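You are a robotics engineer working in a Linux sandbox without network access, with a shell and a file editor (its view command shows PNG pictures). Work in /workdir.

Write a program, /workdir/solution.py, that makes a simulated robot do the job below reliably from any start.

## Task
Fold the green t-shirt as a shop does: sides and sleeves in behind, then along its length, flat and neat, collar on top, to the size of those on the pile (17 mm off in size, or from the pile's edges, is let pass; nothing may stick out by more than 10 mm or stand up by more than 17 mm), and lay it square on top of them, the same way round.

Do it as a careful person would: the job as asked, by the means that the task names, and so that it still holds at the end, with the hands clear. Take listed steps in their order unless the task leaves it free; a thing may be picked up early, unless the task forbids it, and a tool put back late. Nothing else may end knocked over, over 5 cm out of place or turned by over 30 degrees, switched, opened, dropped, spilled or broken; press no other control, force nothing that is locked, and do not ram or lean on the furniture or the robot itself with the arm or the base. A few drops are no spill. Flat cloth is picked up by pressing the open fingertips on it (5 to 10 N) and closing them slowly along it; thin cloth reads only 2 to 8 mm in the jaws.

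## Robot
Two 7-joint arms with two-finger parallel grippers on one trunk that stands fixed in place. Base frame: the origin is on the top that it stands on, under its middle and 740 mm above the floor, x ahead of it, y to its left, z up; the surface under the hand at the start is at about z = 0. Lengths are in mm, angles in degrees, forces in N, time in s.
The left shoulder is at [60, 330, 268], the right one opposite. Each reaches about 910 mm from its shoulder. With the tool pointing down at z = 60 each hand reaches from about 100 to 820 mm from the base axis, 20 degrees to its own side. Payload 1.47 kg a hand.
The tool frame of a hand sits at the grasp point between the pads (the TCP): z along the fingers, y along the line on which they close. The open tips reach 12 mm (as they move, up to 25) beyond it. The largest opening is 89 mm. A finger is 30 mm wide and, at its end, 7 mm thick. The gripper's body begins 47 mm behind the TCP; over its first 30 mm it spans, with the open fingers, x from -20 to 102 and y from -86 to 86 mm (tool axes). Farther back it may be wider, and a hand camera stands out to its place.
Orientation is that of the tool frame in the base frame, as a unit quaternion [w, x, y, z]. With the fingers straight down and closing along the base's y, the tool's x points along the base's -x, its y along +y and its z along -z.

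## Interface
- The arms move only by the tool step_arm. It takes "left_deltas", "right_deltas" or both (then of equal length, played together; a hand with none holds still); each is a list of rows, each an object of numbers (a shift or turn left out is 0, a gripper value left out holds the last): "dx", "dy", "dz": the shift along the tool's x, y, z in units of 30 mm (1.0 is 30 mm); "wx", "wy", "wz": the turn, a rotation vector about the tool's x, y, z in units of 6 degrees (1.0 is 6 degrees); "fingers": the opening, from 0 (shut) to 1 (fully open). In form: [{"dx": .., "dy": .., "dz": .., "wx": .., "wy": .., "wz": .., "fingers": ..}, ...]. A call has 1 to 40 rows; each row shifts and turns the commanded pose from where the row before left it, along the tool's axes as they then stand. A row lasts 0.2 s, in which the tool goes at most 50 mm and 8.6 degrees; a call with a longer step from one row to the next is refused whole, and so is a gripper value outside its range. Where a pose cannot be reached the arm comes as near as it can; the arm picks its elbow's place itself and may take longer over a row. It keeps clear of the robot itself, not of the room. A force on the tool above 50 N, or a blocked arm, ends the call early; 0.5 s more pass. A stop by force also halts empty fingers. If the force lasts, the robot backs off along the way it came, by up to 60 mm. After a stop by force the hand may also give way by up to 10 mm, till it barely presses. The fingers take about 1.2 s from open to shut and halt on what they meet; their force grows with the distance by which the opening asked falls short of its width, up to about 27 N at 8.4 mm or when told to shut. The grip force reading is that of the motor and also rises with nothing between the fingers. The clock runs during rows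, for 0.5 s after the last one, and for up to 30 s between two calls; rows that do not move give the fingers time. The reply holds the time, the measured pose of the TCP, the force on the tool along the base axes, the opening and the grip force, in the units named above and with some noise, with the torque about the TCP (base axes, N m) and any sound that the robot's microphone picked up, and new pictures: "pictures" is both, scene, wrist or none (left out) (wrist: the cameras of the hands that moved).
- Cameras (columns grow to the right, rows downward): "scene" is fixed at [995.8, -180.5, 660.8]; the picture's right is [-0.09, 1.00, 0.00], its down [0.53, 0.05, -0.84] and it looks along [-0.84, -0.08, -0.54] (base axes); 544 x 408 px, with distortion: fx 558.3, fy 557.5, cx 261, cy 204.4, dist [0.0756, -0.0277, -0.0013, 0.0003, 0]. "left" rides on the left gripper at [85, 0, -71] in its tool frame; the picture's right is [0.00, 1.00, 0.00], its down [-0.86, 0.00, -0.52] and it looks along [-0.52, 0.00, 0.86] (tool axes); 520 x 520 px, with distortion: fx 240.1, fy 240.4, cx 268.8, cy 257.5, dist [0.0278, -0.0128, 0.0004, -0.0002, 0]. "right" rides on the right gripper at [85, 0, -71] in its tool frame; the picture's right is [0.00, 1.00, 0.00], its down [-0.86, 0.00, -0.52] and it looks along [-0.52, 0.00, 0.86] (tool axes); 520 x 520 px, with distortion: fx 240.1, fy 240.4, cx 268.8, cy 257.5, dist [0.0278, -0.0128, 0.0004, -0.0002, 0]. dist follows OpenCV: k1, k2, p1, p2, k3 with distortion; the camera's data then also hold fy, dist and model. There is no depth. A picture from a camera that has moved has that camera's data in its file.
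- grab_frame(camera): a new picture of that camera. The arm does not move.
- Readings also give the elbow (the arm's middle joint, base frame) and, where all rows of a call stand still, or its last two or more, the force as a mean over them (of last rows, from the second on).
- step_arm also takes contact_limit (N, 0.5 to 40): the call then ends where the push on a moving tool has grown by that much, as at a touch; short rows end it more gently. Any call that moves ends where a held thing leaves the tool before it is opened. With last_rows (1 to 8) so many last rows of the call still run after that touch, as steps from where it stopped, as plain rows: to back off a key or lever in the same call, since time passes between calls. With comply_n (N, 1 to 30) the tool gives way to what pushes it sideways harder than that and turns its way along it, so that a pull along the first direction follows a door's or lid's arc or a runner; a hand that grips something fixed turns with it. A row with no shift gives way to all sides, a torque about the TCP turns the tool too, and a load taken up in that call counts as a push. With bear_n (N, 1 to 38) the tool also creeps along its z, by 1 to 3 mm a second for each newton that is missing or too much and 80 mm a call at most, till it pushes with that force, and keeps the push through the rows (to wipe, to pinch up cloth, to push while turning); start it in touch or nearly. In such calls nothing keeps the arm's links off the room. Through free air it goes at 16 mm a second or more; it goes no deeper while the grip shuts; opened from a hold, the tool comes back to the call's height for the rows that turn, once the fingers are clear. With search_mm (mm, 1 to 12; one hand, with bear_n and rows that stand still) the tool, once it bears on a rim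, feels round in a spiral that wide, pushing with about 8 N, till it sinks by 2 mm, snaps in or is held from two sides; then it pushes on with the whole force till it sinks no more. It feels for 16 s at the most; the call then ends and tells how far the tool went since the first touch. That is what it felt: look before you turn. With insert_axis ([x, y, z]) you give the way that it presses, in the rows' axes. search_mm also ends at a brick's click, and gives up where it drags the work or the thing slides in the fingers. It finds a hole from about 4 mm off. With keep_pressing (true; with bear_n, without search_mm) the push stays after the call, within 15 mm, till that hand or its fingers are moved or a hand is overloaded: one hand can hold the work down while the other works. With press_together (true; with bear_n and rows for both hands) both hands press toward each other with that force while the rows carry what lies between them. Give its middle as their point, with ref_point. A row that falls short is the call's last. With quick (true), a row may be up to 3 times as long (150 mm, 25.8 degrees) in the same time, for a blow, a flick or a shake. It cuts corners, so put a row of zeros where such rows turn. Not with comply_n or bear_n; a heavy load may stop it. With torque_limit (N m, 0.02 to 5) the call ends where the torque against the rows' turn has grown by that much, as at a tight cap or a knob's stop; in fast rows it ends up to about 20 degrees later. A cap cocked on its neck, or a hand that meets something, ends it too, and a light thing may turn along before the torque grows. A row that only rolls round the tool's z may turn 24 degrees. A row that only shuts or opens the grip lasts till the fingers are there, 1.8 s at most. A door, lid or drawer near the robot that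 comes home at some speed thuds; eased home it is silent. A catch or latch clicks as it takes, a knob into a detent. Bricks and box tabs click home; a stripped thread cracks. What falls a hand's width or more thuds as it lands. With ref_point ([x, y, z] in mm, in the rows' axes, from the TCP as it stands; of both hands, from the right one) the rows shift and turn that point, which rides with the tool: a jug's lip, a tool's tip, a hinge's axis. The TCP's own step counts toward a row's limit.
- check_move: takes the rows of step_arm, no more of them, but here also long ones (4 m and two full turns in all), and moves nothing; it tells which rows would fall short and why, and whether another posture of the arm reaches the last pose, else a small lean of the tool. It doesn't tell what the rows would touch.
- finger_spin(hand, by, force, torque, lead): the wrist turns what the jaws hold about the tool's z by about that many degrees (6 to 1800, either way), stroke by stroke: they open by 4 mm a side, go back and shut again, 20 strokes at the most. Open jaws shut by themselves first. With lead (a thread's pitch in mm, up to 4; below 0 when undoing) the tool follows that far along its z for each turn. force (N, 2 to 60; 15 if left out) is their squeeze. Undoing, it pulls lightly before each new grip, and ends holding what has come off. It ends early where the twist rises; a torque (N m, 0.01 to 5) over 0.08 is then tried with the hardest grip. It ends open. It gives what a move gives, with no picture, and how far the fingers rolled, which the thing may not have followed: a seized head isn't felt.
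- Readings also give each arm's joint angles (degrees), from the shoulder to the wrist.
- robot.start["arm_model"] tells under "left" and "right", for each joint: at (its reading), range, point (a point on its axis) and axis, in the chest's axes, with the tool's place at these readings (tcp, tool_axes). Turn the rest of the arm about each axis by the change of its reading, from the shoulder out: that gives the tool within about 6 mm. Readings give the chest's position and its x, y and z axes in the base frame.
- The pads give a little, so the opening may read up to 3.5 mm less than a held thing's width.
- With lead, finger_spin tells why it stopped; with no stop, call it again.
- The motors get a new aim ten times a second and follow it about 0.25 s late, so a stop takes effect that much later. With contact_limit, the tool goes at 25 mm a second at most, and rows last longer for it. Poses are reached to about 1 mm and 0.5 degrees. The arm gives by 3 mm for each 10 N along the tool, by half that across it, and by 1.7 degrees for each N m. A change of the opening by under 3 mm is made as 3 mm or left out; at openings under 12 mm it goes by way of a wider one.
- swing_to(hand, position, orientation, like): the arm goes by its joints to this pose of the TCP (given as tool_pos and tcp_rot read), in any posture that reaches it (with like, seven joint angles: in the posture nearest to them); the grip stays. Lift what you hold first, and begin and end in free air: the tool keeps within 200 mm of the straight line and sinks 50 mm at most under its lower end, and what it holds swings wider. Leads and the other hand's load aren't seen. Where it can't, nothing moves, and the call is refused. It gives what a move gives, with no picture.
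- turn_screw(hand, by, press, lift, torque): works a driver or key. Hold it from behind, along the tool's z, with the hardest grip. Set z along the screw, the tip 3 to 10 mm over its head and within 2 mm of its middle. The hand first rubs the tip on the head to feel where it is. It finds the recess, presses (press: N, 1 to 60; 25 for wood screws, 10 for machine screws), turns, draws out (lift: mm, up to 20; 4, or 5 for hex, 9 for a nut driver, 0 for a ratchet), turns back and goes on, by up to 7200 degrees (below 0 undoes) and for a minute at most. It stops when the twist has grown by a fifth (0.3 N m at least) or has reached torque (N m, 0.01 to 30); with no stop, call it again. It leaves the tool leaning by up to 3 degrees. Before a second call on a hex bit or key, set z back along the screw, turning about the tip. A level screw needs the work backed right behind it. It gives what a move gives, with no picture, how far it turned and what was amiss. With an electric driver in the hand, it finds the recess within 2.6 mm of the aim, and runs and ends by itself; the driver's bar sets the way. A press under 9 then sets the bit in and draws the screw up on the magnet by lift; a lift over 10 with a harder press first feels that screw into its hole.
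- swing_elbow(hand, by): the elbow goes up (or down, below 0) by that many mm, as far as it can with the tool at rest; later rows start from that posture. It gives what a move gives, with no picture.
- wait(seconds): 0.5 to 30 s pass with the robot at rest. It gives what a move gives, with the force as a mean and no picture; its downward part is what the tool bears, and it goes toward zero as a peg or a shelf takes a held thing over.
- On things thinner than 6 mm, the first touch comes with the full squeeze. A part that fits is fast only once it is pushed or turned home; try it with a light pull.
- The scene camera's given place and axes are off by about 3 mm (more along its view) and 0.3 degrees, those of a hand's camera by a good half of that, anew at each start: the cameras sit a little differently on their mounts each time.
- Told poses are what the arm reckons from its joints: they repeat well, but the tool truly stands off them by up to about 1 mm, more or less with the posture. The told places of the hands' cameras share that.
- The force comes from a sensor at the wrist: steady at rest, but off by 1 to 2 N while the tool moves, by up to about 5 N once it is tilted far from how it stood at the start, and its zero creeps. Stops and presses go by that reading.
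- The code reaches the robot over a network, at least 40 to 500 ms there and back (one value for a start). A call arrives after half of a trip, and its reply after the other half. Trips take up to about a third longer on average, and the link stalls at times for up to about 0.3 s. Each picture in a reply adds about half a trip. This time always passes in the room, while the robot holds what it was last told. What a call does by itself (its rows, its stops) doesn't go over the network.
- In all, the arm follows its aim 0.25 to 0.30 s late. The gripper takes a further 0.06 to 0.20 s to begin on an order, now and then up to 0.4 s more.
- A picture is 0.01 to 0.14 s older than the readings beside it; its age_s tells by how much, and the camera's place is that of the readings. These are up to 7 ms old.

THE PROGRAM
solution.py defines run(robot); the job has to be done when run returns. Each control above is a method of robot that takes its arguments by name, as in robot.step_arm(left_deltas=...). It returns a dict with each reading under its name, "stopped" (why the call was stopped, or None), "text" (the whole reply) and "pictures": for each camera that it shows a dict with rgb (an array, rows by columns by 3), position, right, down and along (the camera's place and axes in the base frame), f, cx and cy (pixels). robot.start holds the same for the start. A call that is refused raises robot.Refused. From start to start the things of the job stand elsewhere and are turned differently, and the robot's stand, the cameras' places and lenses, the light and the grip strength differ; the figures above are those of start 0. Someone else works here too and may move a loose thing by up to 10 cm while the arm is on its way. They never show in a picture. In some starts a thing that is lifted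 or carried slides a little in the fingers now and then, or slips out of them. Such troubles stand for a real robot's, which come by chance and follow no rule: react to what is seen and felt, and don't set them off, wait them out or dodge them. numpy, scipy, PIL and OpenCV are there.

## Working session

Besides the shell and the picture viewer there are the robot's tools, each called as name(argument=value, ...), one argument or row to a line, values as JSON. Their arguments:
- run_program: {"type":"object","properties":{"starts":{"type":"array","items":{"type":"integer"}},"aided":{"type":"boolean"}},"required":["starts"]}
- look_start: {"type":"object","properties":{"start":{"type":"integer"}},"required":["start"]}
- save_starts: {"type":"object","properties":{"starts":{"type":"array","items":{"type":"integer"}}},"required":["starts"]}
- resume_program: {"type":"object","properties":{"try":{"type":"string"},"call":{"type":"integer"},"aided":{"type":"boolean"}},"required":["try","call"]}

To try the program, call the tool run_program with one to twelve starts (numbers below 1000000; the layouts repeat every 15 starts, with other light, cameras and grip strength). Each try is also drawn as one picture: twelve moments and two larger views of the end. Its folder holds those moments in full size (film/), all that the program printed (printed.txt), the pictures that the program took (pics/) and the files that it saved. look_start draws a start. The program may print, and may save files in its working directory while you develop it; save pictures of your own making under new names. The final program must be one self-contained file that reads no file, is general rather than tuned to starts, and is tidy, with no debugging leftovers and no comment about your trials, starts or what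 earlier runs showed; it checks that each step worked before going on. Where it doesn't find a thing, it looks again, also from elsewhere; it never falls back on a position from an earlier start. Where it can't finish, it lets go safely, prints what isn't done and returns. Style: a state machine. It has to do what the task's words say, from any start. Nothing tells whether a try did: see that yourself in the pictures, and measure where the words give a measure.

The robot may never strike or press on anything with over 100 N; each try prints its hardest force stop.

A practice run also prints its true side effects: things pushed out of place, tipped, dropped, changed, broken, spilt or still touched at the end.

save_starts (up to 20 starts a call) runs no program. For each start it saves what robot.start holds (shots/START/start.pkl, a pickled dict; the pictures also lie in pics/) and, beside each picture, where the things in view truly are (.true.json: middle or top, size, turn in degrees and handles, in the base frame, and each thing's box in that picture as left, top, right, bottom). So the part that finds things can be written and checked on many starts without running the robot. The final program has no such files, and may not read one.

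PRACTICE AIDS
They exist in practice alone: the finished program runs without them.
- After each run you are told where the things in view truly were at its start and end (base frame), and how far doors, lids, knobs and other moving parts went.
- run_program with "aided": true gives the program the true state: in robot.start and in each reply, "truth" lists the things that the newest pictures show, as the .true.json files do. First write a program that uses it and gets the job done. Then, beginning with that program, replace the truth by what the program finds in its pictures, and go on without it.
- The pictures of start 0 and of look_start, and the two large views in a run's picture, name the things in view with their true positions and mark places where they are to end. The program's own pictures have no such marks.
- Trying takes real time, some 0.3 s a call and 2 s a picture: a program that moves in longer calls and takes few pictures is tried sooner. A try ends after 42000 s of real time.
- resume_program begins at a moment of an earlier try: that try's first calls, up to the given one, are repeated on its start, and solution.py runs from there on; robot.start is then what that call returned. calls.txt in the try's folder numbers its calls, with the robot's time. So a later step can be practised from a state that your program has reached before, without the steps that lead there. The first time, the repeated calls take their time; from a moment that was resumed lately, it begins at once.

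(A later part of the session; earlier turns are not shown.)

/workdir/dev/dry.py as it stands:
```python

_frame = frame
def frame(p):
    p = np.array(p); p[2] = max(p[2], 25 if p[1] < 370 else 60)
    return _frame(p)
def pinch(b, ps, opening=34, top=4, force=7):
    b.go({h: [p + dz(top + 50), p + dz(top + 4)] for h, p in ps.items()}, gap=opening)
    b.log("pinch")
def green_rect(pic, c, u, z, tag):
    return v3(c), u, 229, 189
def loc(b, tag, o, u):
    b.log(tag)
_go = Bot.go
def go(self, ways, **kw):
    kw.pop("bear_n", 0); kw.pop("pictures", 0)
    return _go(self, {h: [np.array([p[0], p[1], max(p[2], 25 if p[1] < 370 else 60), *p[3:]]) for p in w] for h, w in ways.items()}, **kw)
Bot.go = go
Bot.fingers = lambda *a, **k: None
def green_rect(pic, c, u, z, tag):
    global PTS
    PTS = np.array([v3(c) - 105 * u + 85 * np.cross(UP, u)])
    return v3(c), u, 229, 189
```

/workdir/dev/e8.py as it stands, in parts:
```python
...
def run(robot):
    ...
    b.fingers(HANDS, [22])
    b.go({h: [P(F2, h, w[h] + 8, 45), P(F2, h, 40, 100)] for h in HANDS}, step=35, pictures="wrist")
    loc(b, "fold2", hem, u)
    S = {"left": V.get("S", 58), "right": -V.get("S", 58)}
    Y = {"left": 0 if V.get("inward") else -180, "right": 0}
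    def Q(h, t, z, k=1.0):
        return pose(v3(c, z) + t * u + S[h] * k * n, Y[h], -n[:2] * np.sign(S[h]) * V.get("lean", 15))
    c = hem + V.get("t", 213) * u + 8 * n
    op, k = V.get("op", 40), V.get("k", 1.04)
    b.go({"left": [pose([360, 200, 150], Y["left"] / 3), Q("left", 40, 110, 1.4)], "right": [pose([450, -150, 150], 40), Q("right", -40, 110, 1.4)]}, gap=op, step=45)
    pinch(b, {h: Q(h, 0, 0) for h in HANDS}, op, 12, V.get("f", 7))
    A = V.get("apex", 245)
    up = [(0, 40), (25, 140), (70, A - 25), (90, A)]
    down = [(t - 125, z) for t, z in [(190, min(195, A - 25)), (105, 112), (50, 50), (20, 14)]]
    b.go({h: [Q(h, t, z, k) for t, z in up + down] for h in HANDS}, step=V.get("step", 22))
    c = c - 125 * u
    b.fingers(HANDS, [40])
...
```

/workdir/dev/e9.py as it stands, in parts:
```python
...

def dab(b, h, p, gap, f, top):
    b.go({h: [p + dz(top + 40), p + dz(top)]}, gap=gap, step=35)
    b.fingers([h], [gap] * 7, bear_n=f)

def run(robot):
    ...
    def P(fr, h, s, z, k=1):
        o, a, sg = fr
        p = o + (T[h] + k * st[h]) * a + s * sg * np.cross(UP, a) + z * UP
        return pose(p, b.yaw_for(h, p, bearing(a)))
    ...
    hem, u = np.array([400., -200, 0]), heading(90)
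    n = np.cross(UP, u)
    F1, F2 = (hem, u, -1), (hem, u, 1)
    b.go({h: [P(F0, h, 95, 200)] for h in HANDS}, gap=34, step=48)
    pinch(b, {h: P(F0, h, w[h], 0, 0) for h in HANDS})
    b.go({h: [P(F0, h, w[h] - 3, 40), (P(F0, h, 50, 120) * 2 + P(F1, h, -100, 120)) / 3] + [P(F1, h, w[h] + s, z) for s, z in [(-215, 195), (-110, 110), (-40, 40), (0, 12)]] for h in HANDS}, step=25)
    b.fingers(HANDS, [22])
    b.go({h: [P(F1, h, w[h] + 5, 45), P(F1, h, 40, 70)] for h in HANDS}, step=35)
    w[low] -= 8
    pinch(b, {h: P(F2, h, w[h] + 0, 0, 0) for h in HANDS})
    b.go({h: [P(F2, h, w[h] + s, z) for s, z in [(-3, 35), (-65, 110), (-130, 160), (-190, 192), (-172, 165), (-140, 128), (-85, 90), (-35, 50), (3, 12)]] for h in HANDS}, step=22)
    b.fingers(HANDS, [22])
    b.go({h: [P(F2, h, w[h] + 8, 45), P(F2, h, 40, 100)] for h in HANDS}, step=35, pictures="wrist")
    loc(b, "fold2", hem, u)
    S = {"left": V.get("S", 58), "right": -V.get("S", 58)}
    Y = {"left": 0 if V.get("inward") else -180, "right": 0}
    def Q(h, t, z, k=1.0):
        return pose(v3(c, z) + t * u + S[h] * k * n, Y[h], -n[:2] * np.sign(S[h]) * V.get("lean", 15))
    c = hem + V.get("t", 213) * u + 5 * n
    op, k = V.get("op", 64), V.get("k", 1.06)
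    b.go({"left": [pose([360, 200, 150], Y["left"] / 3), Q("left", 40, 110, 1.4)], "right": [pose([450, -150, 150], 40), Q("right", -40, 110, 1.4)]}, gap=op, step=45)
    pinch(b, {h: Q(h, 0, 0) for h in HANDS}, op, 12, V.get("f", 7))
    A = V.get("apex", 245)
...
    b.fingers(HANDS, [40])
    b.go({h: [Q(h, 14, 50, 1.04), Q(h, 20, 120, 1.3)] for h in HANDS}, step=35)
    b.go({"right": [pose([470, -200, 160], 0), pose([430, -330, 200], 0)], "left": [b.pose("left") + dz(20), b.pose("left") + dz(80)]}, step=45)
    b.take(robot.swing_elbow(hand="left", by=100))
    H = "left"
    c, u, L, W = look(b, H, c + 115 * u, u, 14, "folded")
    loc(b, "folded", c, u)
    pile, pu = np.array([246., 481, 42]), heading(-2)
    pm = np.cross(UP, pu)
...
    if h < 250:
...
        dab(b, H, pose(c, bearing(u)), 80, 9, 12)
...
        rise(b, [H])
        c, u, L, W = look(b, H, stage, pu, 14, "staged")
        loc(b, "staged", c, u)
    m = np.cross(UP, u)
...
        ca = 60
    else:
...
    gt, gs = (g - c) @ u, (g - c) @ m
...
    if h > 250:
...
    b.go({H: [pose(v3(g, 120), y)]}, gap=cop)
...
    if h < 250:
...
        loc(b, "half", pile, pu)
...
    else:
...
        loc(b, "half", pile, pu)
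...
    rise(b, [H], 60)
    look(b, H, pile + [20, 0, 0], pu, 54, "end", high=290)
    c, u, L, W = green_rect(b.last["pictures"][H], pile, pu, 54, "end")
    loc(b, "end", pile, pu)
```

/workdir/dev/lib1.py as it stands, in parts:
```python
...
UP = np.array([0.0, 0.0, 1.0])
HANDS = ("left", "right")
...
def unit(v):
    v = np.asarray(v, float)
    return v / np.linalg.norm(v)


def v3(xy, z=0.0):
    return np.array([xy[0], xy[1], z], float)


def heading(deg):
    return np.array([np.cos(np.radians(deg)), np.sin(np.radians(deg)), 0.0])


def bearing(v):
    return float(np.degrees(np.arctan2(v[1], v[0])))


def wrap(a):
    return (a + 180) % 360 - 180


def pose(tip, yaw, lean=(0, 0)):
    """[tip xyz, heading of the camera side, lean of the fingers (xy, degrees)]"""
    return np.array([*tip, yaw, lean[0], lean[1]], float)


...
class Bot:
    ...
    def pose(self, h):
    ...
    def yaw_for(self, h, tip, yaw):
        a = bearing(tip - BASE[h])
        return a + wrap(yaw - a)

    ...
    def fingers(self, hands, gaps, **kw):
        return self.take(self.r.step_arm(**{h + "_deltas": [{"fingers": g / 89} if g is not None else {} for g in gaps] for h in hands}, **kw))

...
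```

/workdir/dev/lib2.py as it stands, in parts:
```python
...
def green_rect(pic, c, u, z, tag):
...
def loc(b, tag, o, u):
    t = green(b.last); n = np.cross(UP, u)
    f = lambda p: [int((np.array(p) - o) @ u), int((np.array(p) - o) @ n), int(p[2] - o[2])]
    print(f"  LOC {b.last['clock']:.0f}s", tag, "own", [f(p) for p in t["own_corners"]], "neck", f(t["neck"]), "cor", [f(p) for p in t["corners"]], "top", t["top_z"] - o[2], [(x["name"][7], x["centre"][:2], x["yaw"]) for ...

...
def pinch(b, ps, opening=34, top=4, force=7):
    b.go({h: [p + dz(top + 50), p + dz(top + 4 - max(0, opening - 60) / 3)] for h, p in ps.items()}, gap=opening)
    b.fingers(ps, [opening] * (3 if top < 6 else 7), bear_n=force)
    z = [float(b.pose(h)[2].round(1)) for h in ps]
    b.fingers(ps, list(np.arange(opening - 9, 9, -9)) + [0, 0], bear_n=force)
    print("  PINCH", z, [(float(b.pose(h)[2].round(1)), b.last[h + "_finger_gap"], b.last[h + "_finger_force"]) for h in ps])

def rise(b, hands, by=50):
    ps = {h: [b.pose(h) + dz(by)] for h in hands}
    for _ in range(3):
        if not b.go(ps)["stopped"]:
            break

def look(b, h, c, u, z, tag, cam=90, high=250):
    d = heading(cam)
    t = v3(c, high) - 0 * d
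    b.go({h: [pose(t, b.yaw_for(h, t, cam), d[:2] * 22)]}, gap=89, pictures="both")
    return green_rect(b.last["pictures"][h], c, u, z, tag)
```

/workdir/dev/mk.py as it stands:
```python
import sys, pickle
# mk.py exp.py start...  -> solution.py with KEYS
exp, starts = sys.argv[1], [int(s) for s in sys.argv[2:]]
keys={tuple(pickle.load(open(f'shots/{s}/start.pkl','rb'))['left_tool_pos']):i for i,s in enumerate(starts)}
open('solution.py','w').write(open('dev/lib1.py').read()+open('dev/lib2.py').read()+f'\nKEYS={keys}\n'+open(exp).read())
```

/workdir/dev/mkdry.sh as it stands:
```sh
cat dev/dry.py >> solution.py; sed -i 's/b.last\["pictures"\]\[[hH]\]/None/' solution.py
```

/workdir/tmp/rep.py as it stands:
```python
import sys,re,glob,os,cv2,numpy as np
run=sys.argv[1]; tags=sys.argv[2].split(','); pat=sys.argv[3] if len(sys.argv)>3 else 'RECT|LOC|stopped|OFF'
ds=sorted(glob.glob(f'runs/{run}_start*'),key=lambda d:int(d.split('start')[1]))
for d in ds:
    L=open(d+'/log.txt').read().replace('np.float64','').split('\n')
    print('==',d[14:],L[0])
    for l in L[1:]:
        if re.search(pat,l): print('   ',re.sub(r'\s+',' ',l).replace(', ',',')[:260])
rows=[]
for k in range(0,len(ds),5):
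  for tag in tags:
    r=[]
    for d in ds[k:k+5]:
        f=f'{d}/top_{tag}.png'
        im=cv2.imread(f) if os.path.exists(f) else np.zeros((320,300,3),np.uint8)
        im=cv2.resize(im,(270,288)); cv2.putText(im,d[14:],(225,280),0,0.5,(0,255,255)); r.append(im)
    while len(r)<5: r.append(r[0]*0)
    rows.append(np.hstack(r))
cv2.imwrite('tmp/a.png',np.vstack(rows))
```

View /workdir/tmp/a.png

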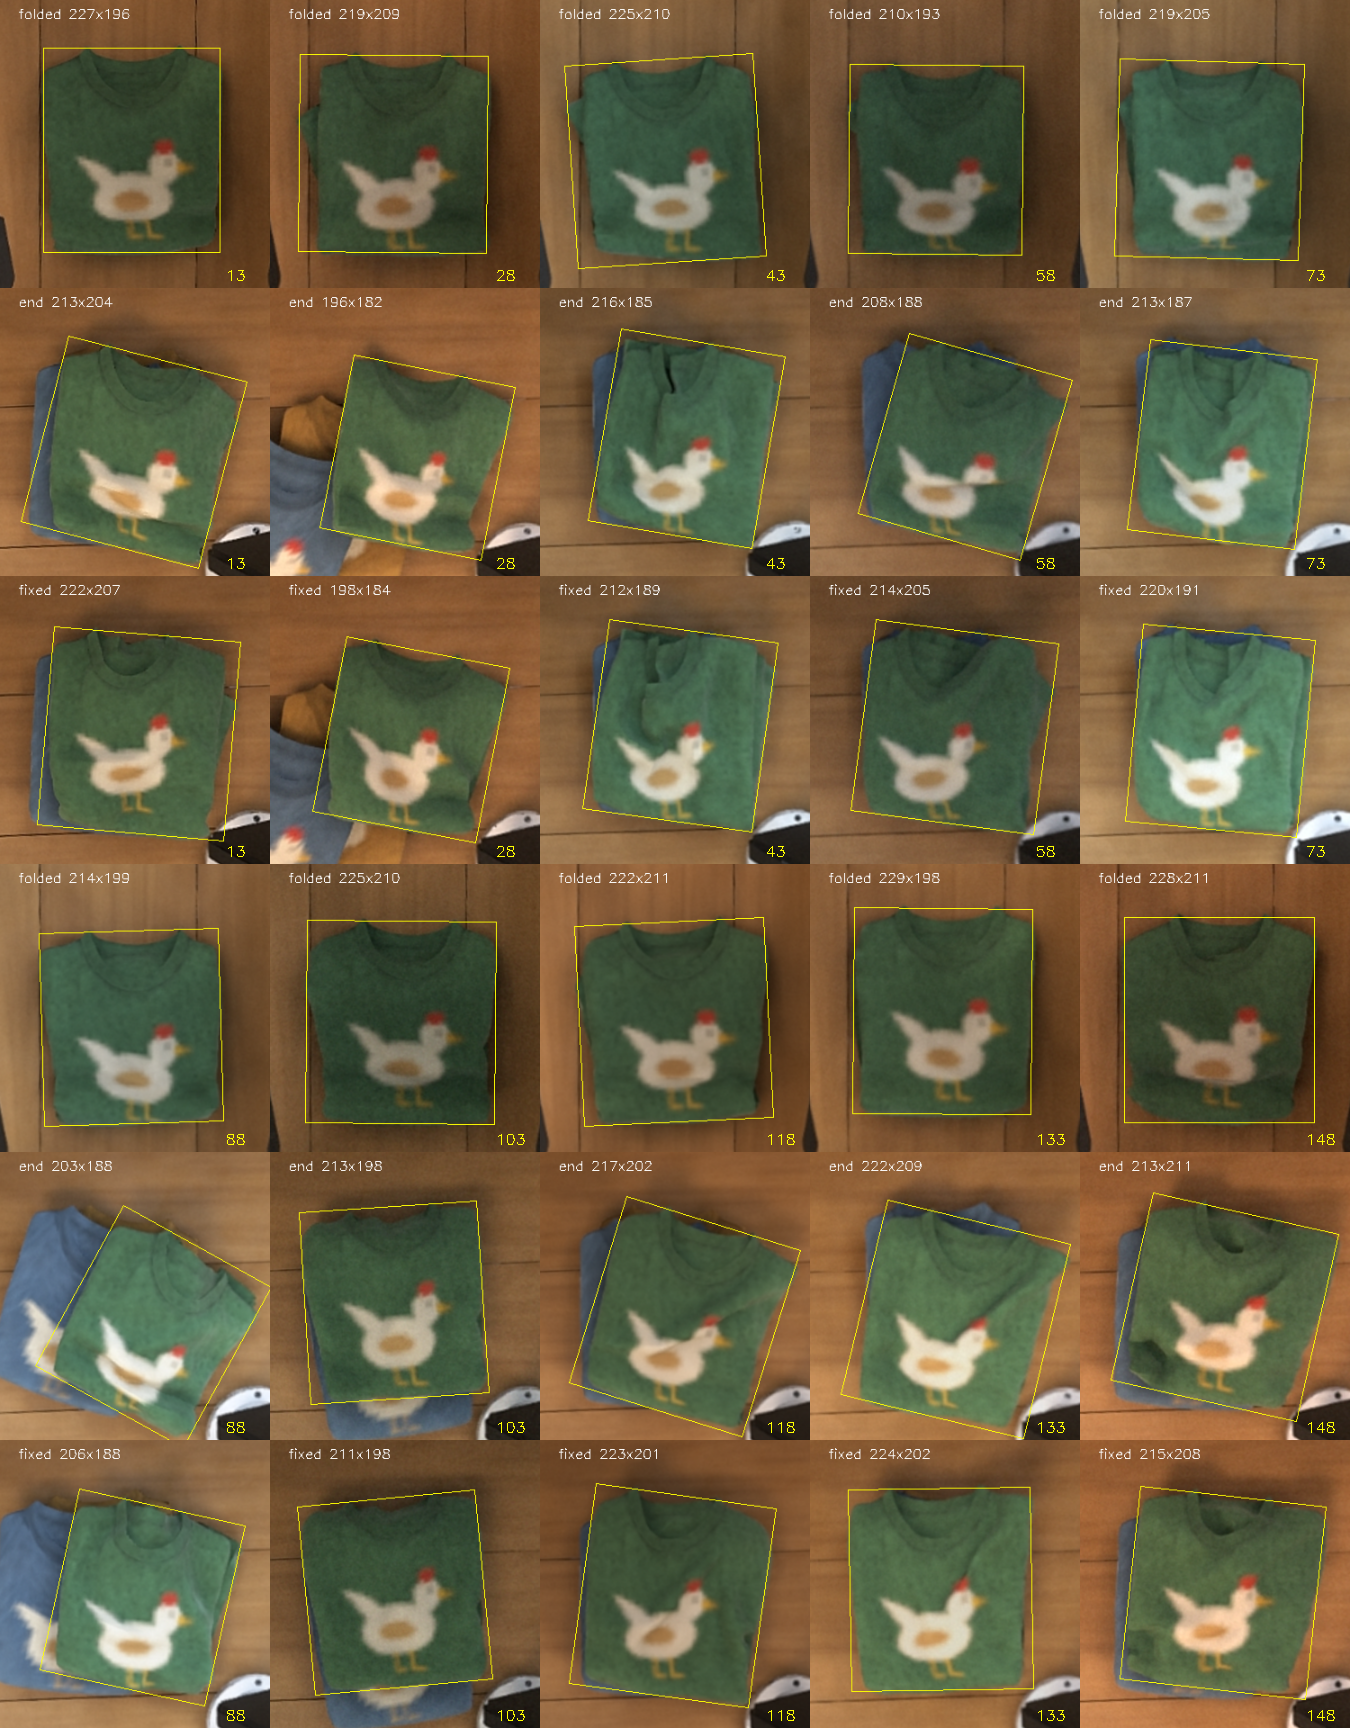

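```bash
cd /workdir; python3 - <<'EOF'
s=open('dev/e8.py').read()
i=s.index('def dab'); j=s.index('    pile, pu = ')
body=s[i:j]
body=body.replace('''    pinch(b, {h: P(F2, h, w[h] + 0, 0, 0) for h in HANDS})''','''    w[low] -= 8
    pinch(b, {h: P(F2, h, w[h] + 0, 0, 0) for h in HANDS})''')
body=body.replace('V.get("op", 40), V.get("k", 1.04)','V.get("op", 64), V.get("k", 1.06)').replace('+ 8 * n','+ 5 * n')
a=body.index('    up = ['); e=body.index('    b.go({"right": [pose([470')
body=body[:a]+'''    hang = V["t"] - op / 2
    end = 90 - hang - 14
    up = [(0, 40), (25, 130), (65, A - 10), (90, A), (92, A)]
    down = [(80, min(A, hang + 2)), (55, hang - 22), (end + 85, 100), (end + 30, 48), (end, 16)]
    b.go({h: [Q(h, t, z, k) for t, z in up + down] for h in HANDS}, step=V.get("step", 20))
    c = c + (end - 20) * u
    b.fingers(HANDS, [40])
    b.go({h: [Q(h, 14, 50, 1.04), Q(h, 20, 120, 1.3)] for h in HANDS}, step=35)
'''+body[e:]
head='''VAR = [dict(t=213, apex=225, h=110), dict(t=205, apex=200, h=140), dict(t=205, apex=185, h=180), dict(t=200, apex=180, h=280),
       dict(t=210, apex=195, h=280, cop=76), dict(t=205, apex=190, S=52, lean=19, h=130, cop=76), dict(t=205, apex=190, w=(84, 79), h=85),
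       dict(t=205, apex=190, inward=1, lean=20, h=80, diag=1), dict(t=200, apex=190, op=54, h=105, diag=1), dict(t=208, apex=200, step=12, h=280, cop=36)]

'''
tail='''    pile, pu = np.array([246., 481, 42]), heading(-2)
    pm = np.cross(UP, pu)
    h, cop = V["h"], V.get("cop", 48)
    d = -heading(bearing(pu) - 25) if V.get("diag") else -pu
    if h < 250:
        stage = v3(pile) - 310 * d if V.get("diag") else v3(pile) + 272 * pu
        dab(b, H, pose(c, bearing(u)), 80, 9, 12)
        b.go({H: [pose(v3(c + (stage - c) * 0.3, b.pose(H)[2]), bearing(pu) - 2), pose(v3(stage, b.pose(H)[2]), bearing(pu) - 2)]}, step=15, turn=5, bear_n=9)
        rise(b, [H])
        c, u, L, W = look(b, H, stage, pu, 14, "staged")
        loc(b, "staged", c, u)
    m = np.cross(UP, u)
    if V.get("diag"):
        k = (PTS - c) @ unit(m - u)
        g = v3(PTS[k > k.max() - 5].mean(0)) - 26 * heading(bearing(u) + 140)
        ca = 60
    else:
        g, ca = c - (L / 2 - cop / 2) * u, 90
    gt, gs = (g - c) @ u, (g - c) @ m
    y, y1 = bearing(u) + ca, bearing(pu) + ca
    if h > 250:
        y, y1 = y - 180, y1 - 180
        y, y1 = y + 180, y1 + 180
        y = b.yaw_for(H, g, y - 180)
        y1 = y + wrap(bearing(pu) - bearing(u))
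    b.go({H: [pose(v3(g, 120), y)]}, gap=cop)
    pinch(b, {H: pose(g, y)}, cop, 18)
    E = v3(pile) + gt * pu + gs * pm - (cop / 2 - 8) * d
    if h < 250:
        b.go({H: [pose(v3(g - 10 * d, 45), y), pose(v3(g - 10 * d + (0 if V.get("diag") else (100 - h) / 3) * d, h + 4), y1), pose(v3(E - 120 * d, h + 4), y1)]}, step=15, turn=5, pictures="both")
        loc(b, "half", pile, pu)
        b.go({H: [pose(v3(E - min(110, h - 50) * d, min(h, 165)), y1), pose(v3(E - 20 * d, 80), y1), pose(v3(E, 42 + 16), y1)]}, step=15)
    else:
        hang = L - cop
        b.go({H: [pose(v3(g + 10 * u, 60), y), pose(v3(g + 110 * u, 200), y), pose(v3(g + 150 * u, hang + 75), y), pose(v3(E - (hang + 5) * d, hang + 75), y1)]}, step=20, turn=5, pictures="both")
        loc(b, "half", pile, pu)
        b.go({H: [pose(v3(E - (hang + 5) * d, hang + 46), y1), pose(v3(E - 85 * d, 42 + 100), y1), pose(v3(E - 30 * d, 42 + 48), y1), pose(v3(E, 42 + 16), y1)]}, step=15)
    b.go({H: [pose(v3(E + (cop / 2 - 8) * d, 42 + 14), y1)]}, gap=cop, step=5)
    rise(b, [H], 60)
    look(b, H, pile + [20, 0, 0], pu, 54, "end", high=290)
    c, u, L, W = green_rect(b.last["pictures"][H], pile, pu, 54, "end")
    loc(b, "end", pile, pu)
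'''
open('dev/e9.py','w').write(head+body+tail)
EOF
python3 dev/mk.py dev/e9.py 13 28 43 58 73 88 103 118 133 148; sh dev/mkdry.sh
```

```text
(no output)
```

run_program(
  starts=[43,58],
  aided=true,
)

```text
start 43: the program ran to its end; ended at 83 s after 28 calls; force stops 0; side effects: none; picture: runs/018_start43/film.png
truly, at the start (base frame, mm): green t-shirt middle [233.0, 21.0, 2.0], its own corners (two of the hem, then the upper outer ends) [[34.0, -184.0, 2.0], [364.0, -232.0, 2.0], [499.0, 98.0, 3.0], [0.0, 171.0, 3.0]], the middle of its top edge [263.0, 222.0, 2.0], 100% lying open; folded blue t-shirt middle [246.0, 481.0, 31.0], turned -92.0 degrees; folded yellow t-shirt middle [256.0, 470.0, 10.0], turned -95.0 degrees
truly, at the end (base frame, mm): green t-shirt middle [233.0, 21.0, 2.0], its own corners (two of the hem, then the upper outer ends) [[34.0, -184.0, 2.0], [364.0, -232.0, 2.0], [499.0, 98.0, 3.0], [0.0, 171.0, 3.0]], the middle of its top edge [263.0, 222.0, 2.0], 100% lying open; folded blue t-shirt middle [246.0, 481.0, 31.0], turned -92.0 degrees; folded yellow t-shirt middle [256.0, 470.0, 10.0], turned -95.0 degrees

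start 58: the program ran to its end; ended at 79 s after 23 calls; force stops 0; side effects: none; picture: runs/018_start58/film.png
truly, at the start (base frame, mm): green t-shirt middle [233.0, 21.0, 2.0], its own corners (two of the hem, then the upper outer ends) [[34.0, -184.0, 2.0], [364.0, -232.0, 2.0], [499.0, 98.0, 3.0], [0.0, 171.0, 3.0]], the middle of its top edge [263.0, 222.0, 2.0], 100% lying open; folded blue t-shirt middle [246.0, 481.0, 31.0], turned -92.0 degrees; folded yellow t-shirt middle [256.0, 470.0, 10.0], turned -95.0 degrees
truly, at the end (base frame, mm): green t-shirt middle [233.0, 21.0, 2.0], its own corners (two of the hem, then the upper outer ends) [[34.0, -184.0, 2.0], [364.0, -232.0, 2.0], [499.0, 98.0, 3.0], [0.0, 171.0, 3.0]], the middle of its top edge [263.0, 222.0, 2.0], 100% lying open; folded blue t-shirt middle [246.0, 481.0, 31.0], turned -92.0 degrees; folded yellow t-shirt middle [256.0, 470.0, 10.0], turned -95.0 degrees
```

```bash
cd /workdir; ls runs | tail -2; grep -E "OFF|stopped" runs/018_*/log.txt | cut -c1-330; tail -n 12 runs/018_start58/log.txt | cut -c1-140 | grep -v "^     r";  python3 dev/mk.py dev/e9.py 13 28 43 58 73 88 103 118 133 148
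```

```text
018_start43
018_start58
[53.4 | 38s] folded
     l [395.0, 2.1, 250.0, 89.9, 0.1, 22.3] F[-0.1, 0.0, -0.4] gap 88.5 grip 0.1 q[47, 14, 6, 91, -15, 93, 145]
[58.0 | 41s] pinch
     l [395.2, -87.8, 25.5, 0.1, -0.1, -0.1] F[0.0, 0.3, -0.3] gap 48.3 grip 0.0 q[39, 27, 13, 113, -9, 41, 57]
[65.8 | 46s] half
     l [356.1, 476.7, 257.4, -92.3, 0.4, 0.1] F[0.1, 0.2, -0.3] gap 48.3 grip 0.0 q[26, -41, -40, 134, -25, 80, -94]
[78.6 | 55s] end
     l [265.2, 482.2, 290.3, 90.6, -0.0, 21.8] F[-0.3, 0.2, -0.1] gap 88.5 grip 0.0 q[-52, -62, 22, 150, 2, 76, 52]
```

run_program(
  starts=[13,28,43,58,73,88,103,118,133,148],
  aided=true,
)

```text
start 13: the program ran to its end; ended at 119 s after 41 calls; force stops 0; side effects: none; picture: runs/019_start13/film.png
truly, at the start (base frame, mm): green t-shirt middle [233.0, 21.0, 2.0], its own corners (two of the hem, then the upper outer ends) [[34.0, -184.0, 2.0], [364.0, -232.0, 2.0], [499.0, 98.0, 3.0], [0.0, 171.0, 3.0]], the middle of its top edge [263.0, 222.0, 2.0], 100% lying open; folded blue t-shirt middle [246.0, 481.0, 31.0], turned -92.0 degrees; folded yellow t-shirt middle [256.0, 470.0, 10.0], turned -95.0 degrees
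truly, at the end (base frame, mm): green t-shirt middle [248.0, 480.0, 56.0], its own corners (two of the hem, then the upper outer ends) [[329.0, 515.0, 57.0], [343.0, 444.0, 54.0], [289.0, 506.0, 48.0], [302.0, 444.0, 60.0]], the middle of its top edge [353.0, 481.0, 44.0], 26% lying open; folded blue t-shirt middle [245.0, 481.0, 31.0], turned -92.0 degrees; folded yellow t-shirt middle [256.0, 470.0, 10.0], turned -95.0 degrees

start 28: the program ran to its end; ended at 120 s after 41 calls; force stops 0; side effects: none; picture: runs/019_start28/film.png
truly, at the start (base frame, mm): green t-shirt middle [233.0, 21.0, 2.0], its own corners (two of the hem, then the upper outer ends) [[34.0, -184.0, 2.0], [364.0, -232.0, 2.0], [499.0, 98.0, 3.0], [0.0, 171.0, 3.0]], the middle of its top edge [263.0, 222.0, 2.0], 100% lying open; folded blue t-shirt middle [246.0, 481.0, 31.0], turned -92.0 degrees; folded yellow t-shirt middle [256.0, 470.0, 10.0], turned -95.0 degrees
truly, at the end (base frame, mm): green t-shirt middle [241.0, 476.0, 55.0], its own corners (two of the hem, then the upper outer ends) [[312.0, 485.0, 45.0], [320.0, 446.0, 49.0], [288.0, 482.0, 54.0], [303.0, 434.0, 56.0]], the middle of its top edge [355.0, 462.0, 43.0], 28% lying open; folded blue t-shirt middle [246.0, 481.0, 31.0], turned -92.0 degrees

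start 43: the program ran to its end; ended at 123 s after 41 calls; force stops 0; side effects: none; picture: runs/019_start43/film.png
truly, at the start (base frame, mm): green t-shirt middle [233.0, 21.0, 2.0], its own corners (two of the hem, then the upper outer ends) [[34.0, -184.0, 2.0], [364.0, -232.0, 2.0], [499.0, 98.0, 3.0], [0.0, 171.0, 3.0]], the middle of its top edge [263.0, 222.0, 2.0], 100% lying open; folded blue t-shirt middle [246.0, 481.0, 31.0], turned -92.0 degrees; folded yellow t-shirt middle [256.0, 470.0, 10.0], turned -95.0 degrees
truly, at the end (base frame, mm): green t-shirt middle [241.0, 478.0, 54.0], its own corners (two of the hem, then the upper outer ends) [[329.0, 506.0, 56.0], [316.0, 465.0, 54.0], [315.0, 494.0, 60.0], [306.0, 442.0, 57.0]], the middle of its top edge [355.0, 467.0, 43.0], 29% lying open; folded blue t-shirt middle [246.0, 481.0, 31.0], turned -92.0 degrees

start 58: the program ran to its end; ended at 115 s after 34 calls; force stops 0; side effects: none; picture: runs/019_start58/film.png
truly, at the start (base frame, mm): green t-shirt middle [233.0, 21.0, 2.0], its own corners (two of the hem, then the upper outer ends) [[34.0, -184.0, 2.0], [364.0, -232.0, 2.0], [499.0, 98.0, 3.0], [0.0, 171.0, 3.0]], the middle of its top edge [263.0, 222.0, 2.0], 100% lying open; folded blue t-shirt middle [246.0, 481.0, 31.0], turned -92.0 degrees; folded yellow t-shirt middle [256.0, 470.0, 10.0], turned -95.0 degrees
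truly, at the end (base frame, mm): green t-shirt middle [245.0, 478.0, 56.0], its own corners (two of the hem, then the upper outer ends) [[316.0, 500.0, 45.0], [314.0, 475.0, 46.0], [303.0, 476.0, 51.0], [293.0, 430.0, 66.0]], the middle of its top edge [356.0, 476.0, 43.0], 27% lying open; folded blue t-shirt middle [246.0, 481.0, 31.0], turned -92.0 degrees

start 73: the program ran to its end; ended at 126 s after 34 calls; force stops 0; side effects: none; picture: runs/019_start73/film.png
truly, at the start (base frame, mm): green t-shirt middle [233.0, 21.0, 2.0], its own corners (two of the hem, then the upper outer ends) [[34.0, -184.0, 2.0], [364.0, -232.0, 2.0], [499.0, 98.0, 3.0], [0.0, 171.0, 3.0]], the middle of its top edge [263.0, 222.0, 2.0], 100% lying open; folded blue t-shirt middle [246.0, 481.0, 31.0], turned -92.0 degrees; folded yellow t-shirt middle [256.0, 470.0, 10.0], turned -95.0 degrees
truly, at the end (base frame, mm): green t-shirt middle [244.0, 473.0, 58.0], its own corners (two of the hem, then the upper outer ends) [[335.0, 498.0, 44.0], [314.0, 454.0, 50.0], [299.0, 477.0, 53.0], [274.0, 418.0, 61.0]], the middle of its top edge [342.0, 466.0, 53.0], 24% lying open; folded blue t-shirt middle [246.0, 481.0, 31.0], turned -92.0 degrees

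start 88: the program ran to its end; ended at 121 s after 41 calls; force stops 0; side effects: none; picture: runs/019_start88/film.png
truly, at the start (base frame, mm): green t-shirt middle [233.0, 21.0, 2.0], its own corners (two of the hem, then the upper outer ends) [[34.0, -184.0, 2.0], [364.0, -232.0, 2.0], [499.0, 98.0, 3.0], [0.0, 171.0, 3.0]], the middle of its top edge [263.0, 222.0, 2.0], 100% lying open; folded blue t-shirt middle [246.0, 481.0, 31.0], turned -92.0 degrees; folded yellow t-shirt middle [256.0, 470.0, 10.0], turned -95.0 degrees
truly, at the end (base frame, mm): green t-shirt middle [244.0, 478.0, 55.0], its own corners (two of the hem, then the upper outer ends) [[322.0, 514.0, 51.0], [318.0, 475.0, 50.0], [295.0, 492.0, 46.0], [287.0, 425.0, 55.0]], the middle of its top edge [361.0, 471.0, 42.0], 26% lying open; folded blue t-shirt middle [246.0, 481.0, 31.0], turned -92.0 degrees

start 103: the program ran to its end; ended at 121 s after 41 calls; force stops 0; side effects: none; picture: runs/019_start103/film.png
truly, at the start (base frame, mm): green t-shirt middle [233.0, 21.0, 2.0], its own corners (two of the hem, then the upper outer ends) [[34.0, -184.0, 2.0], [364.0, -232.0, 2.0], [499.0, 98.0, 3.0], [0.0, 171.0, 3.0]], the middle of its top edge [263.0, 222.0, 2.0], 100% lying open; folded blue t-shirt middle [246.0, 481.0, 31.0], turned -92.0 degrees; folded yellow t-shirt middle [256.0, 470.0, 10.0], turned -95.0 degrees
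truly, at the end (base frame, mm): green t-shirt middle [234.0, 480.0, 53.0], its own corners (two of the hem, then the upper outer ends) [[318.0, 520.0, 48.0], [299.0, 447.0, 51.0], [297.0, 503.0, 51.0], [299.0, 457.0, 61.0]], the middle of its top edge [353.0, 465.0, 44.0], 30% lying open; folded blue t-shirt middle [240.0, 482.0, 31.0], turned -93.0 degrees; folded yellow t-shirt middle [256.0, 470.0, 10.0], turned -95.0 degrees

start 118: the program ran to its end; ended at 114 s after 40 calls; force stops 0; side effects: none; picture: runs/019_start118/film.png
truly, at the start (base frame, mm): green t-shirt middle [233.0, 21.0, 2.0], its own corners (two of the hem, then the upper outer ends) [[34.0, -184.0, 2.0], [364.0, -232.0, 2.0], [499.0, 98.0, 3.0], [0.0, 171.0, 3.0]], the middle of its top edge [263.0, 222.0, 2.0], 100% lying open; folded blue t-shirt middle [246.0, 481.0, 31.0], turned -92.0 degrees; folded yellow t-shirt middle [256.0, 470.0, 10.0], turned -95.0 degrees
truly, at the end (base frame, mm): green t-shirt middle [250.0, 483.0, 53.0], its own corners (two of the hem, then the upper outer ends) [[311.0, 554.0, 57.0], [340.0, 428.0, 47.0], [308.0, 486.0, 47.0], [301.0, 455.0, 52.0]], the middle of its top edge [365.0, 504.0, 39.0], 29% lying open; folded blue t-shirt middle [246.0, 481.0, 31.0], turned -92.0 degrees

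start 133: the program ran to its end; ended at 118 s after 40 calls; force stops 0; side effects: none; picture: runs/019_start133/film.png
truly, at the start (base frame, mm): green t-shirt middle [233.0, 21.0, 2.0], its own corners (two of the hem, then the upper outer ends) [[34.0, -184.0, 2.0], [364.0, -232.0, 2.0], [499.0, 98.0, 3.0], [0.0, 171.0, 3.0]], the middle of its top edge [263.0, 222.0, 2.0], 100% lying open; folded blue t-shirt middle [246.0, 481.0, 31.0], turned -92.0 degrees; folded yellow t-shirt middle [256.0, 470.0, 10.0], turned -95.0 degrees
truly, at the end (base frame, mm): green t-shirt middle [240.0, 468.0, 53.0], its own corners (two of the hem, then the upper outer ends) [[311.0, 498.0, 57.0], [323.0, 410.0, 47.0], [307.0, 469.0, 46.0], [291.0, 423.0, 55.0]], the middle of its top edge [346.0, 455.0, 43.0], 28% lying open; folded blue t-shirt middle [241.0, 484.0, 31.0], turned -93.0 degrees; folded yellow t-shirt middle [256.0, 470.0, 10.0], turned -95.0 degrees

start 148: the program ran to its end; ended at 122 s after 35 calls; force stops 0; side effects: none; picture: runs/019_start148/film.png
truly, at the start (base frame, mm): green t-shirt middle [233.0, 21.0, 2.0], its own corners (two of the hem, then the upper outer ends) [[34.0, -184.0, 2.0], [364.0, -232.0, 2.0], [499.0, 98.0, 3.0], [0.0, 171.0, 3.0]], the middle of its top edge [263.0, 222.0, 2.0], 100% lying open; folded blue t-shirt middle [246.0, 481.0, 31.0], turned -92.0 degrees; folded yellow t-shirt middle [256.0, 470.0, 10.0], turned -95.0 degrees
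truly, at the end (base frame, mm): green t-shirt middle [260.0, 480.0, 58.0], its own corners (two of the hem, then the upper outer ends) [[324.0, 498.0, 46.0], [295.0, 447.0, 43.0], [359.0, 403.0, 16.0], [324.0, 447.0, 54.0]], the middle of its top edge [363.0, 490.0, 49.0], 27% lying open; folded blue t-shirt middle [246.0, 481.0, 31.0], turned -92.0 degrees
```

```bash
cd /workdir; python3 tmp/rep.py 019 folded,end 'LOC.*(fold2|folded|end)|passed|OFF' | grep -v "held thing"| sed -E 's/LOC [0-9]+s //; s/OFF.*(meet the robot).*/OFF body/'
```

```text
== 13 {'t': 213, 'apex': 225, 'h': 110}
     fold2 own [[2,13,2],[3,0,2],[345,84,1],[337,-37,5]] neck [429,15,2] cor [[424,-71,6],[423,98,9],[-1,83,17],[3,-79,10]] top 21.0 []
     folded own [[36,30,24],[71,-37,3],[16,31,5],[47,-37,20]] neck [98,-1,2] cor [[95,-92,7],[91,96,5],[-102,77,17],[-102,-84,19]] top 37.0 []
     end own [[81,36,15],[98,-33,12],[42,26,6],[57,-35,18]] neck [106,3,2] cor [[90,106,17],[-100,66,17],[-91,-86,18],[110,-84,13]] top 36.0 [('b',[245.0,481.0],-92.0),('y',[256.0,470.0],-95.0)]
== 28 {'t': 205, 'apex': 200, 'h': 140}
     fold2 own [[7,15,2],[3,-17,2],[330,57,1],[350,-39,5]] neck [431,7,2] cor [[428,-71,13],[425,94,15],[3,84,7],[6,-85,3]] top 22.0 []
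     folded own [[55,25,4],[65,-34,4],[35,15,7],[58,-32,14]] neck [104,-3,2] cor [[95,-103,9],[94,104,11],[-103,86,23],[-113,-82,20]] top 31.0 []
     end own [[65,6,3],[75,-32,7],[41,2,12],[58,-44,14]] neck [109,-15,1] cor [[-98,80,19],[-107,-78,12],[92,-109,5],[105,89,10]] top 37.0 [('b',[246.0,481.0],-92.0)]
== 43 {'t': 205, 'apex': 185, 'h': 180}
     fold2 own [[3,15,2],[0,-21,1],[336,78,1],[346,-44,6]] neck [429,6,2] cor [[426,-72,13],[422,94,15],[0,85,6],[3,-89,5]] top 22.0 []
     folded own [[67,47,5],[65,-28,6],[64,36,9],[60,-27,15]] neck [106,2,2] cor [[94,-106,6],[96,100,10],[-104,89,18],[-103,-88,16]] top 34.0 []
     end own [[82,27,14],[70,-13,12],[68,15,18],[61,-36,15]] neck [109,-10,1] cor [[-100,81,5],[-111,-82,13],[85,-115,-4],[106,86,12]] top 38.0 [('b',[246.0,481.0],-92.0)]
== 58 {'t': 200, 'apex': 180, 'h': 280}
     fold2 own [[1,25,2],[3,-9,1],[343,87,1],[332,-34,5]] neck [429,16,2] cor [[425,-68,5],[423,92,16],[0,88,12],[5,-78,2]] top 22.0 []
     folded own [[16,36,1],[12,-22,1],[38,2,2],[21,-50,29]] neck [103,0,2] cor [[99,84,8],[-104,83,15],[-105,-87,12],[100,-89,6]] top 42.0 []
     end own [[69,21,3],[68,-3,4],[57,-3,9],[48,-49,24]] neck [110,-1,1] cor [[108,88,8],[-97,81,20],[-97,-86,14],[115,-85,8]] top 37.0 [('b',[246.0,481.0],-92.0)]
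== 73 {'t': 210, 'apex': 195, 'h': 280, 'cop': 76}
     fold2 own [[4,23,2],[6,-17,1],[342,81,1],[340,-33,4]] neck [433,8,2] cor [[425,-74,5],[426,97,9],[3,82,14],[8,-84,2]] top 29.0 []
     folded own [[70,65,2],[72,-34,4],[43,-3,5],[29,-49,17]] neck [104,-1,2] cor [[96,-100,8],[98,88,7],[-106,77,16],[-109,-87,16]] top 33.0 []
     end own [[88,20,2],[68,-24,8],[53,-2,11],[30,-61,19]] neck [96,-11,11] cor [[-83,80,23],[-100,-76,8],[102,-97,8],[108,60,13]] top 50.0 [('b',[246.0,481.0],-92.0)]
== 88 {'t': 205, 'apex': 190, 'S': 52, 'lean': 19, 'h': 130, 'cop': 76}
     fold2 own [[5,20,2],[7,-16,1],[344,79,1],[339,-37,5]] neck [434,13,2] cor [[427,-73,8],[423,93,7],[3,85,10],[8,-84,4]] top 21.0 []
     folded own [[44,47,16],[60,-23,5],[35,19,3],[30,-50,16]] neck [112,1,2] cor [[103,-94,3],[108,86,8],[-110,77,23],[-106,-89,18]] top 39.0 []
     end own [[74,35,9],[72,-3,8],[48,12,4],[42,-54,13]] neck [115,-5,0] cor [[-92,72,32],[-101,-87,14],[109,-97,17],[114,70,21]] top 47.0 [('b',[246.0,481.0],-92.0)]
== 103 {'t': 205, 'apex': 190, 'w': (84, 79), 'h': 85}
     fold2 own [[9,21,2],[2,-16,2],[344,72,1],[339,-13,5]] neck [431,2,2] cor [[424,-82,10],[422,100,12],[4,83,13],[2,-85,4]] top 22.0 []
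     folded own [[70,45,4],[56,-36,7],[52,26,8],[58,-20,14]] neck [110,-5,2] cor [[102,-102,6],[92,111,7],[-106,87,26],[-112,-85,21]] top 31.0 []
     end own [[70,41,6],[54,-32,9],[50,23,9],[53,-22,19]] neck [107,-12,2] cor [[-114,83,18],[-118,-84,18],[95,-106,8],[94,106,4]] top 34.0 [('b',[240.0,482.0],-93.0),('y',[256.0,470.0],-95.0)]
== 118 {'t': 205, 'apex': 190, 'inward': 1, 'lean': 20, 'h': 80, 'diag': 1}
     fold2 own [[2,16,2],[0,-19,2],[336,78,1],[342,-25,4]] neck [428,8,2] cor [[421,-75,5],[422,97,13],[0,85,7],[2,-87,2]] top 25.0 []
     folded own [[51,59,10],[57,-54,5],[28,6,6],[37,-39,13]] neck [105,0,2] cor [[96,96,10],[-101,86,7],[-107,-91,23],[93,-99,4]] top 43.0 []
     end own [[62,75,15],[95,-49,5],[61,7,5],[55,-24,10]] neck [118,27,-3] cor [[93,115,9],[-93,75,26],[-77,-97,16],[126,-73,13]] top 36.0 [('b',[246.0,481.0],-92.0)]
== 133 {'t': 200, 'apex': 190, 'op': 54, 'h': 105, 'diag': 1}
     fold2 own [[4,17,2],[0,-15,2],[344,80,1],[338,-35,5]] neck [428,8,2] cor [[419,-78,8],[424,97,11],[2,88,17],[4,-79,10]] top 21.0 []
     folded own [[57,37,12],[54,-32,2],[49,12,6],[55,-39,22]] neck [105,-3,2] cor [[100,94,10],[-115,76,13],[-112,-84,15],[97,-99,6]] top 34.0 []
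     end own [[64,19,15],[79,-68,5],[61,-9,4],[46,-56,13]] neck [100,-22,1] cor [[-92,74,22],[-116,-79,14],[91,-117,33],[104,77,1]] top 36.0 [('b',[241.0,484.0],-93.0),('y',[256.0,470.0],-95.0)]
== 148 {'t': 208, 'apex': 200, 'step': 12, 'h': 280, 'cop': 36}
     fold2 own [[1,21,2],[0,-17,1],[337,80,1],[336,-36,5]] neck [427,16,2] cor [[420,-71,9],[423,94,16],[1,89,7],[1,-75,13]] top 23.0 []
     folded own [[84,26,10],[79,-40,7],[44,0,5],[57,-40,14]] neck [103,0,2] cor [[97,98,14],[-104,77,20],[-104,-97,19],[96,-97,10]] top 33.0 []
     end own [[77,19,4],[50,-32,1],[115,-74,-26],[79,-31,12]] neck [116,13,7] cor [[97,106,11],[-94,70,8],[-46,-81,11],[137,-90,-3]] top 49.0 [('b',[246.0,481.0],-92.0)]
```

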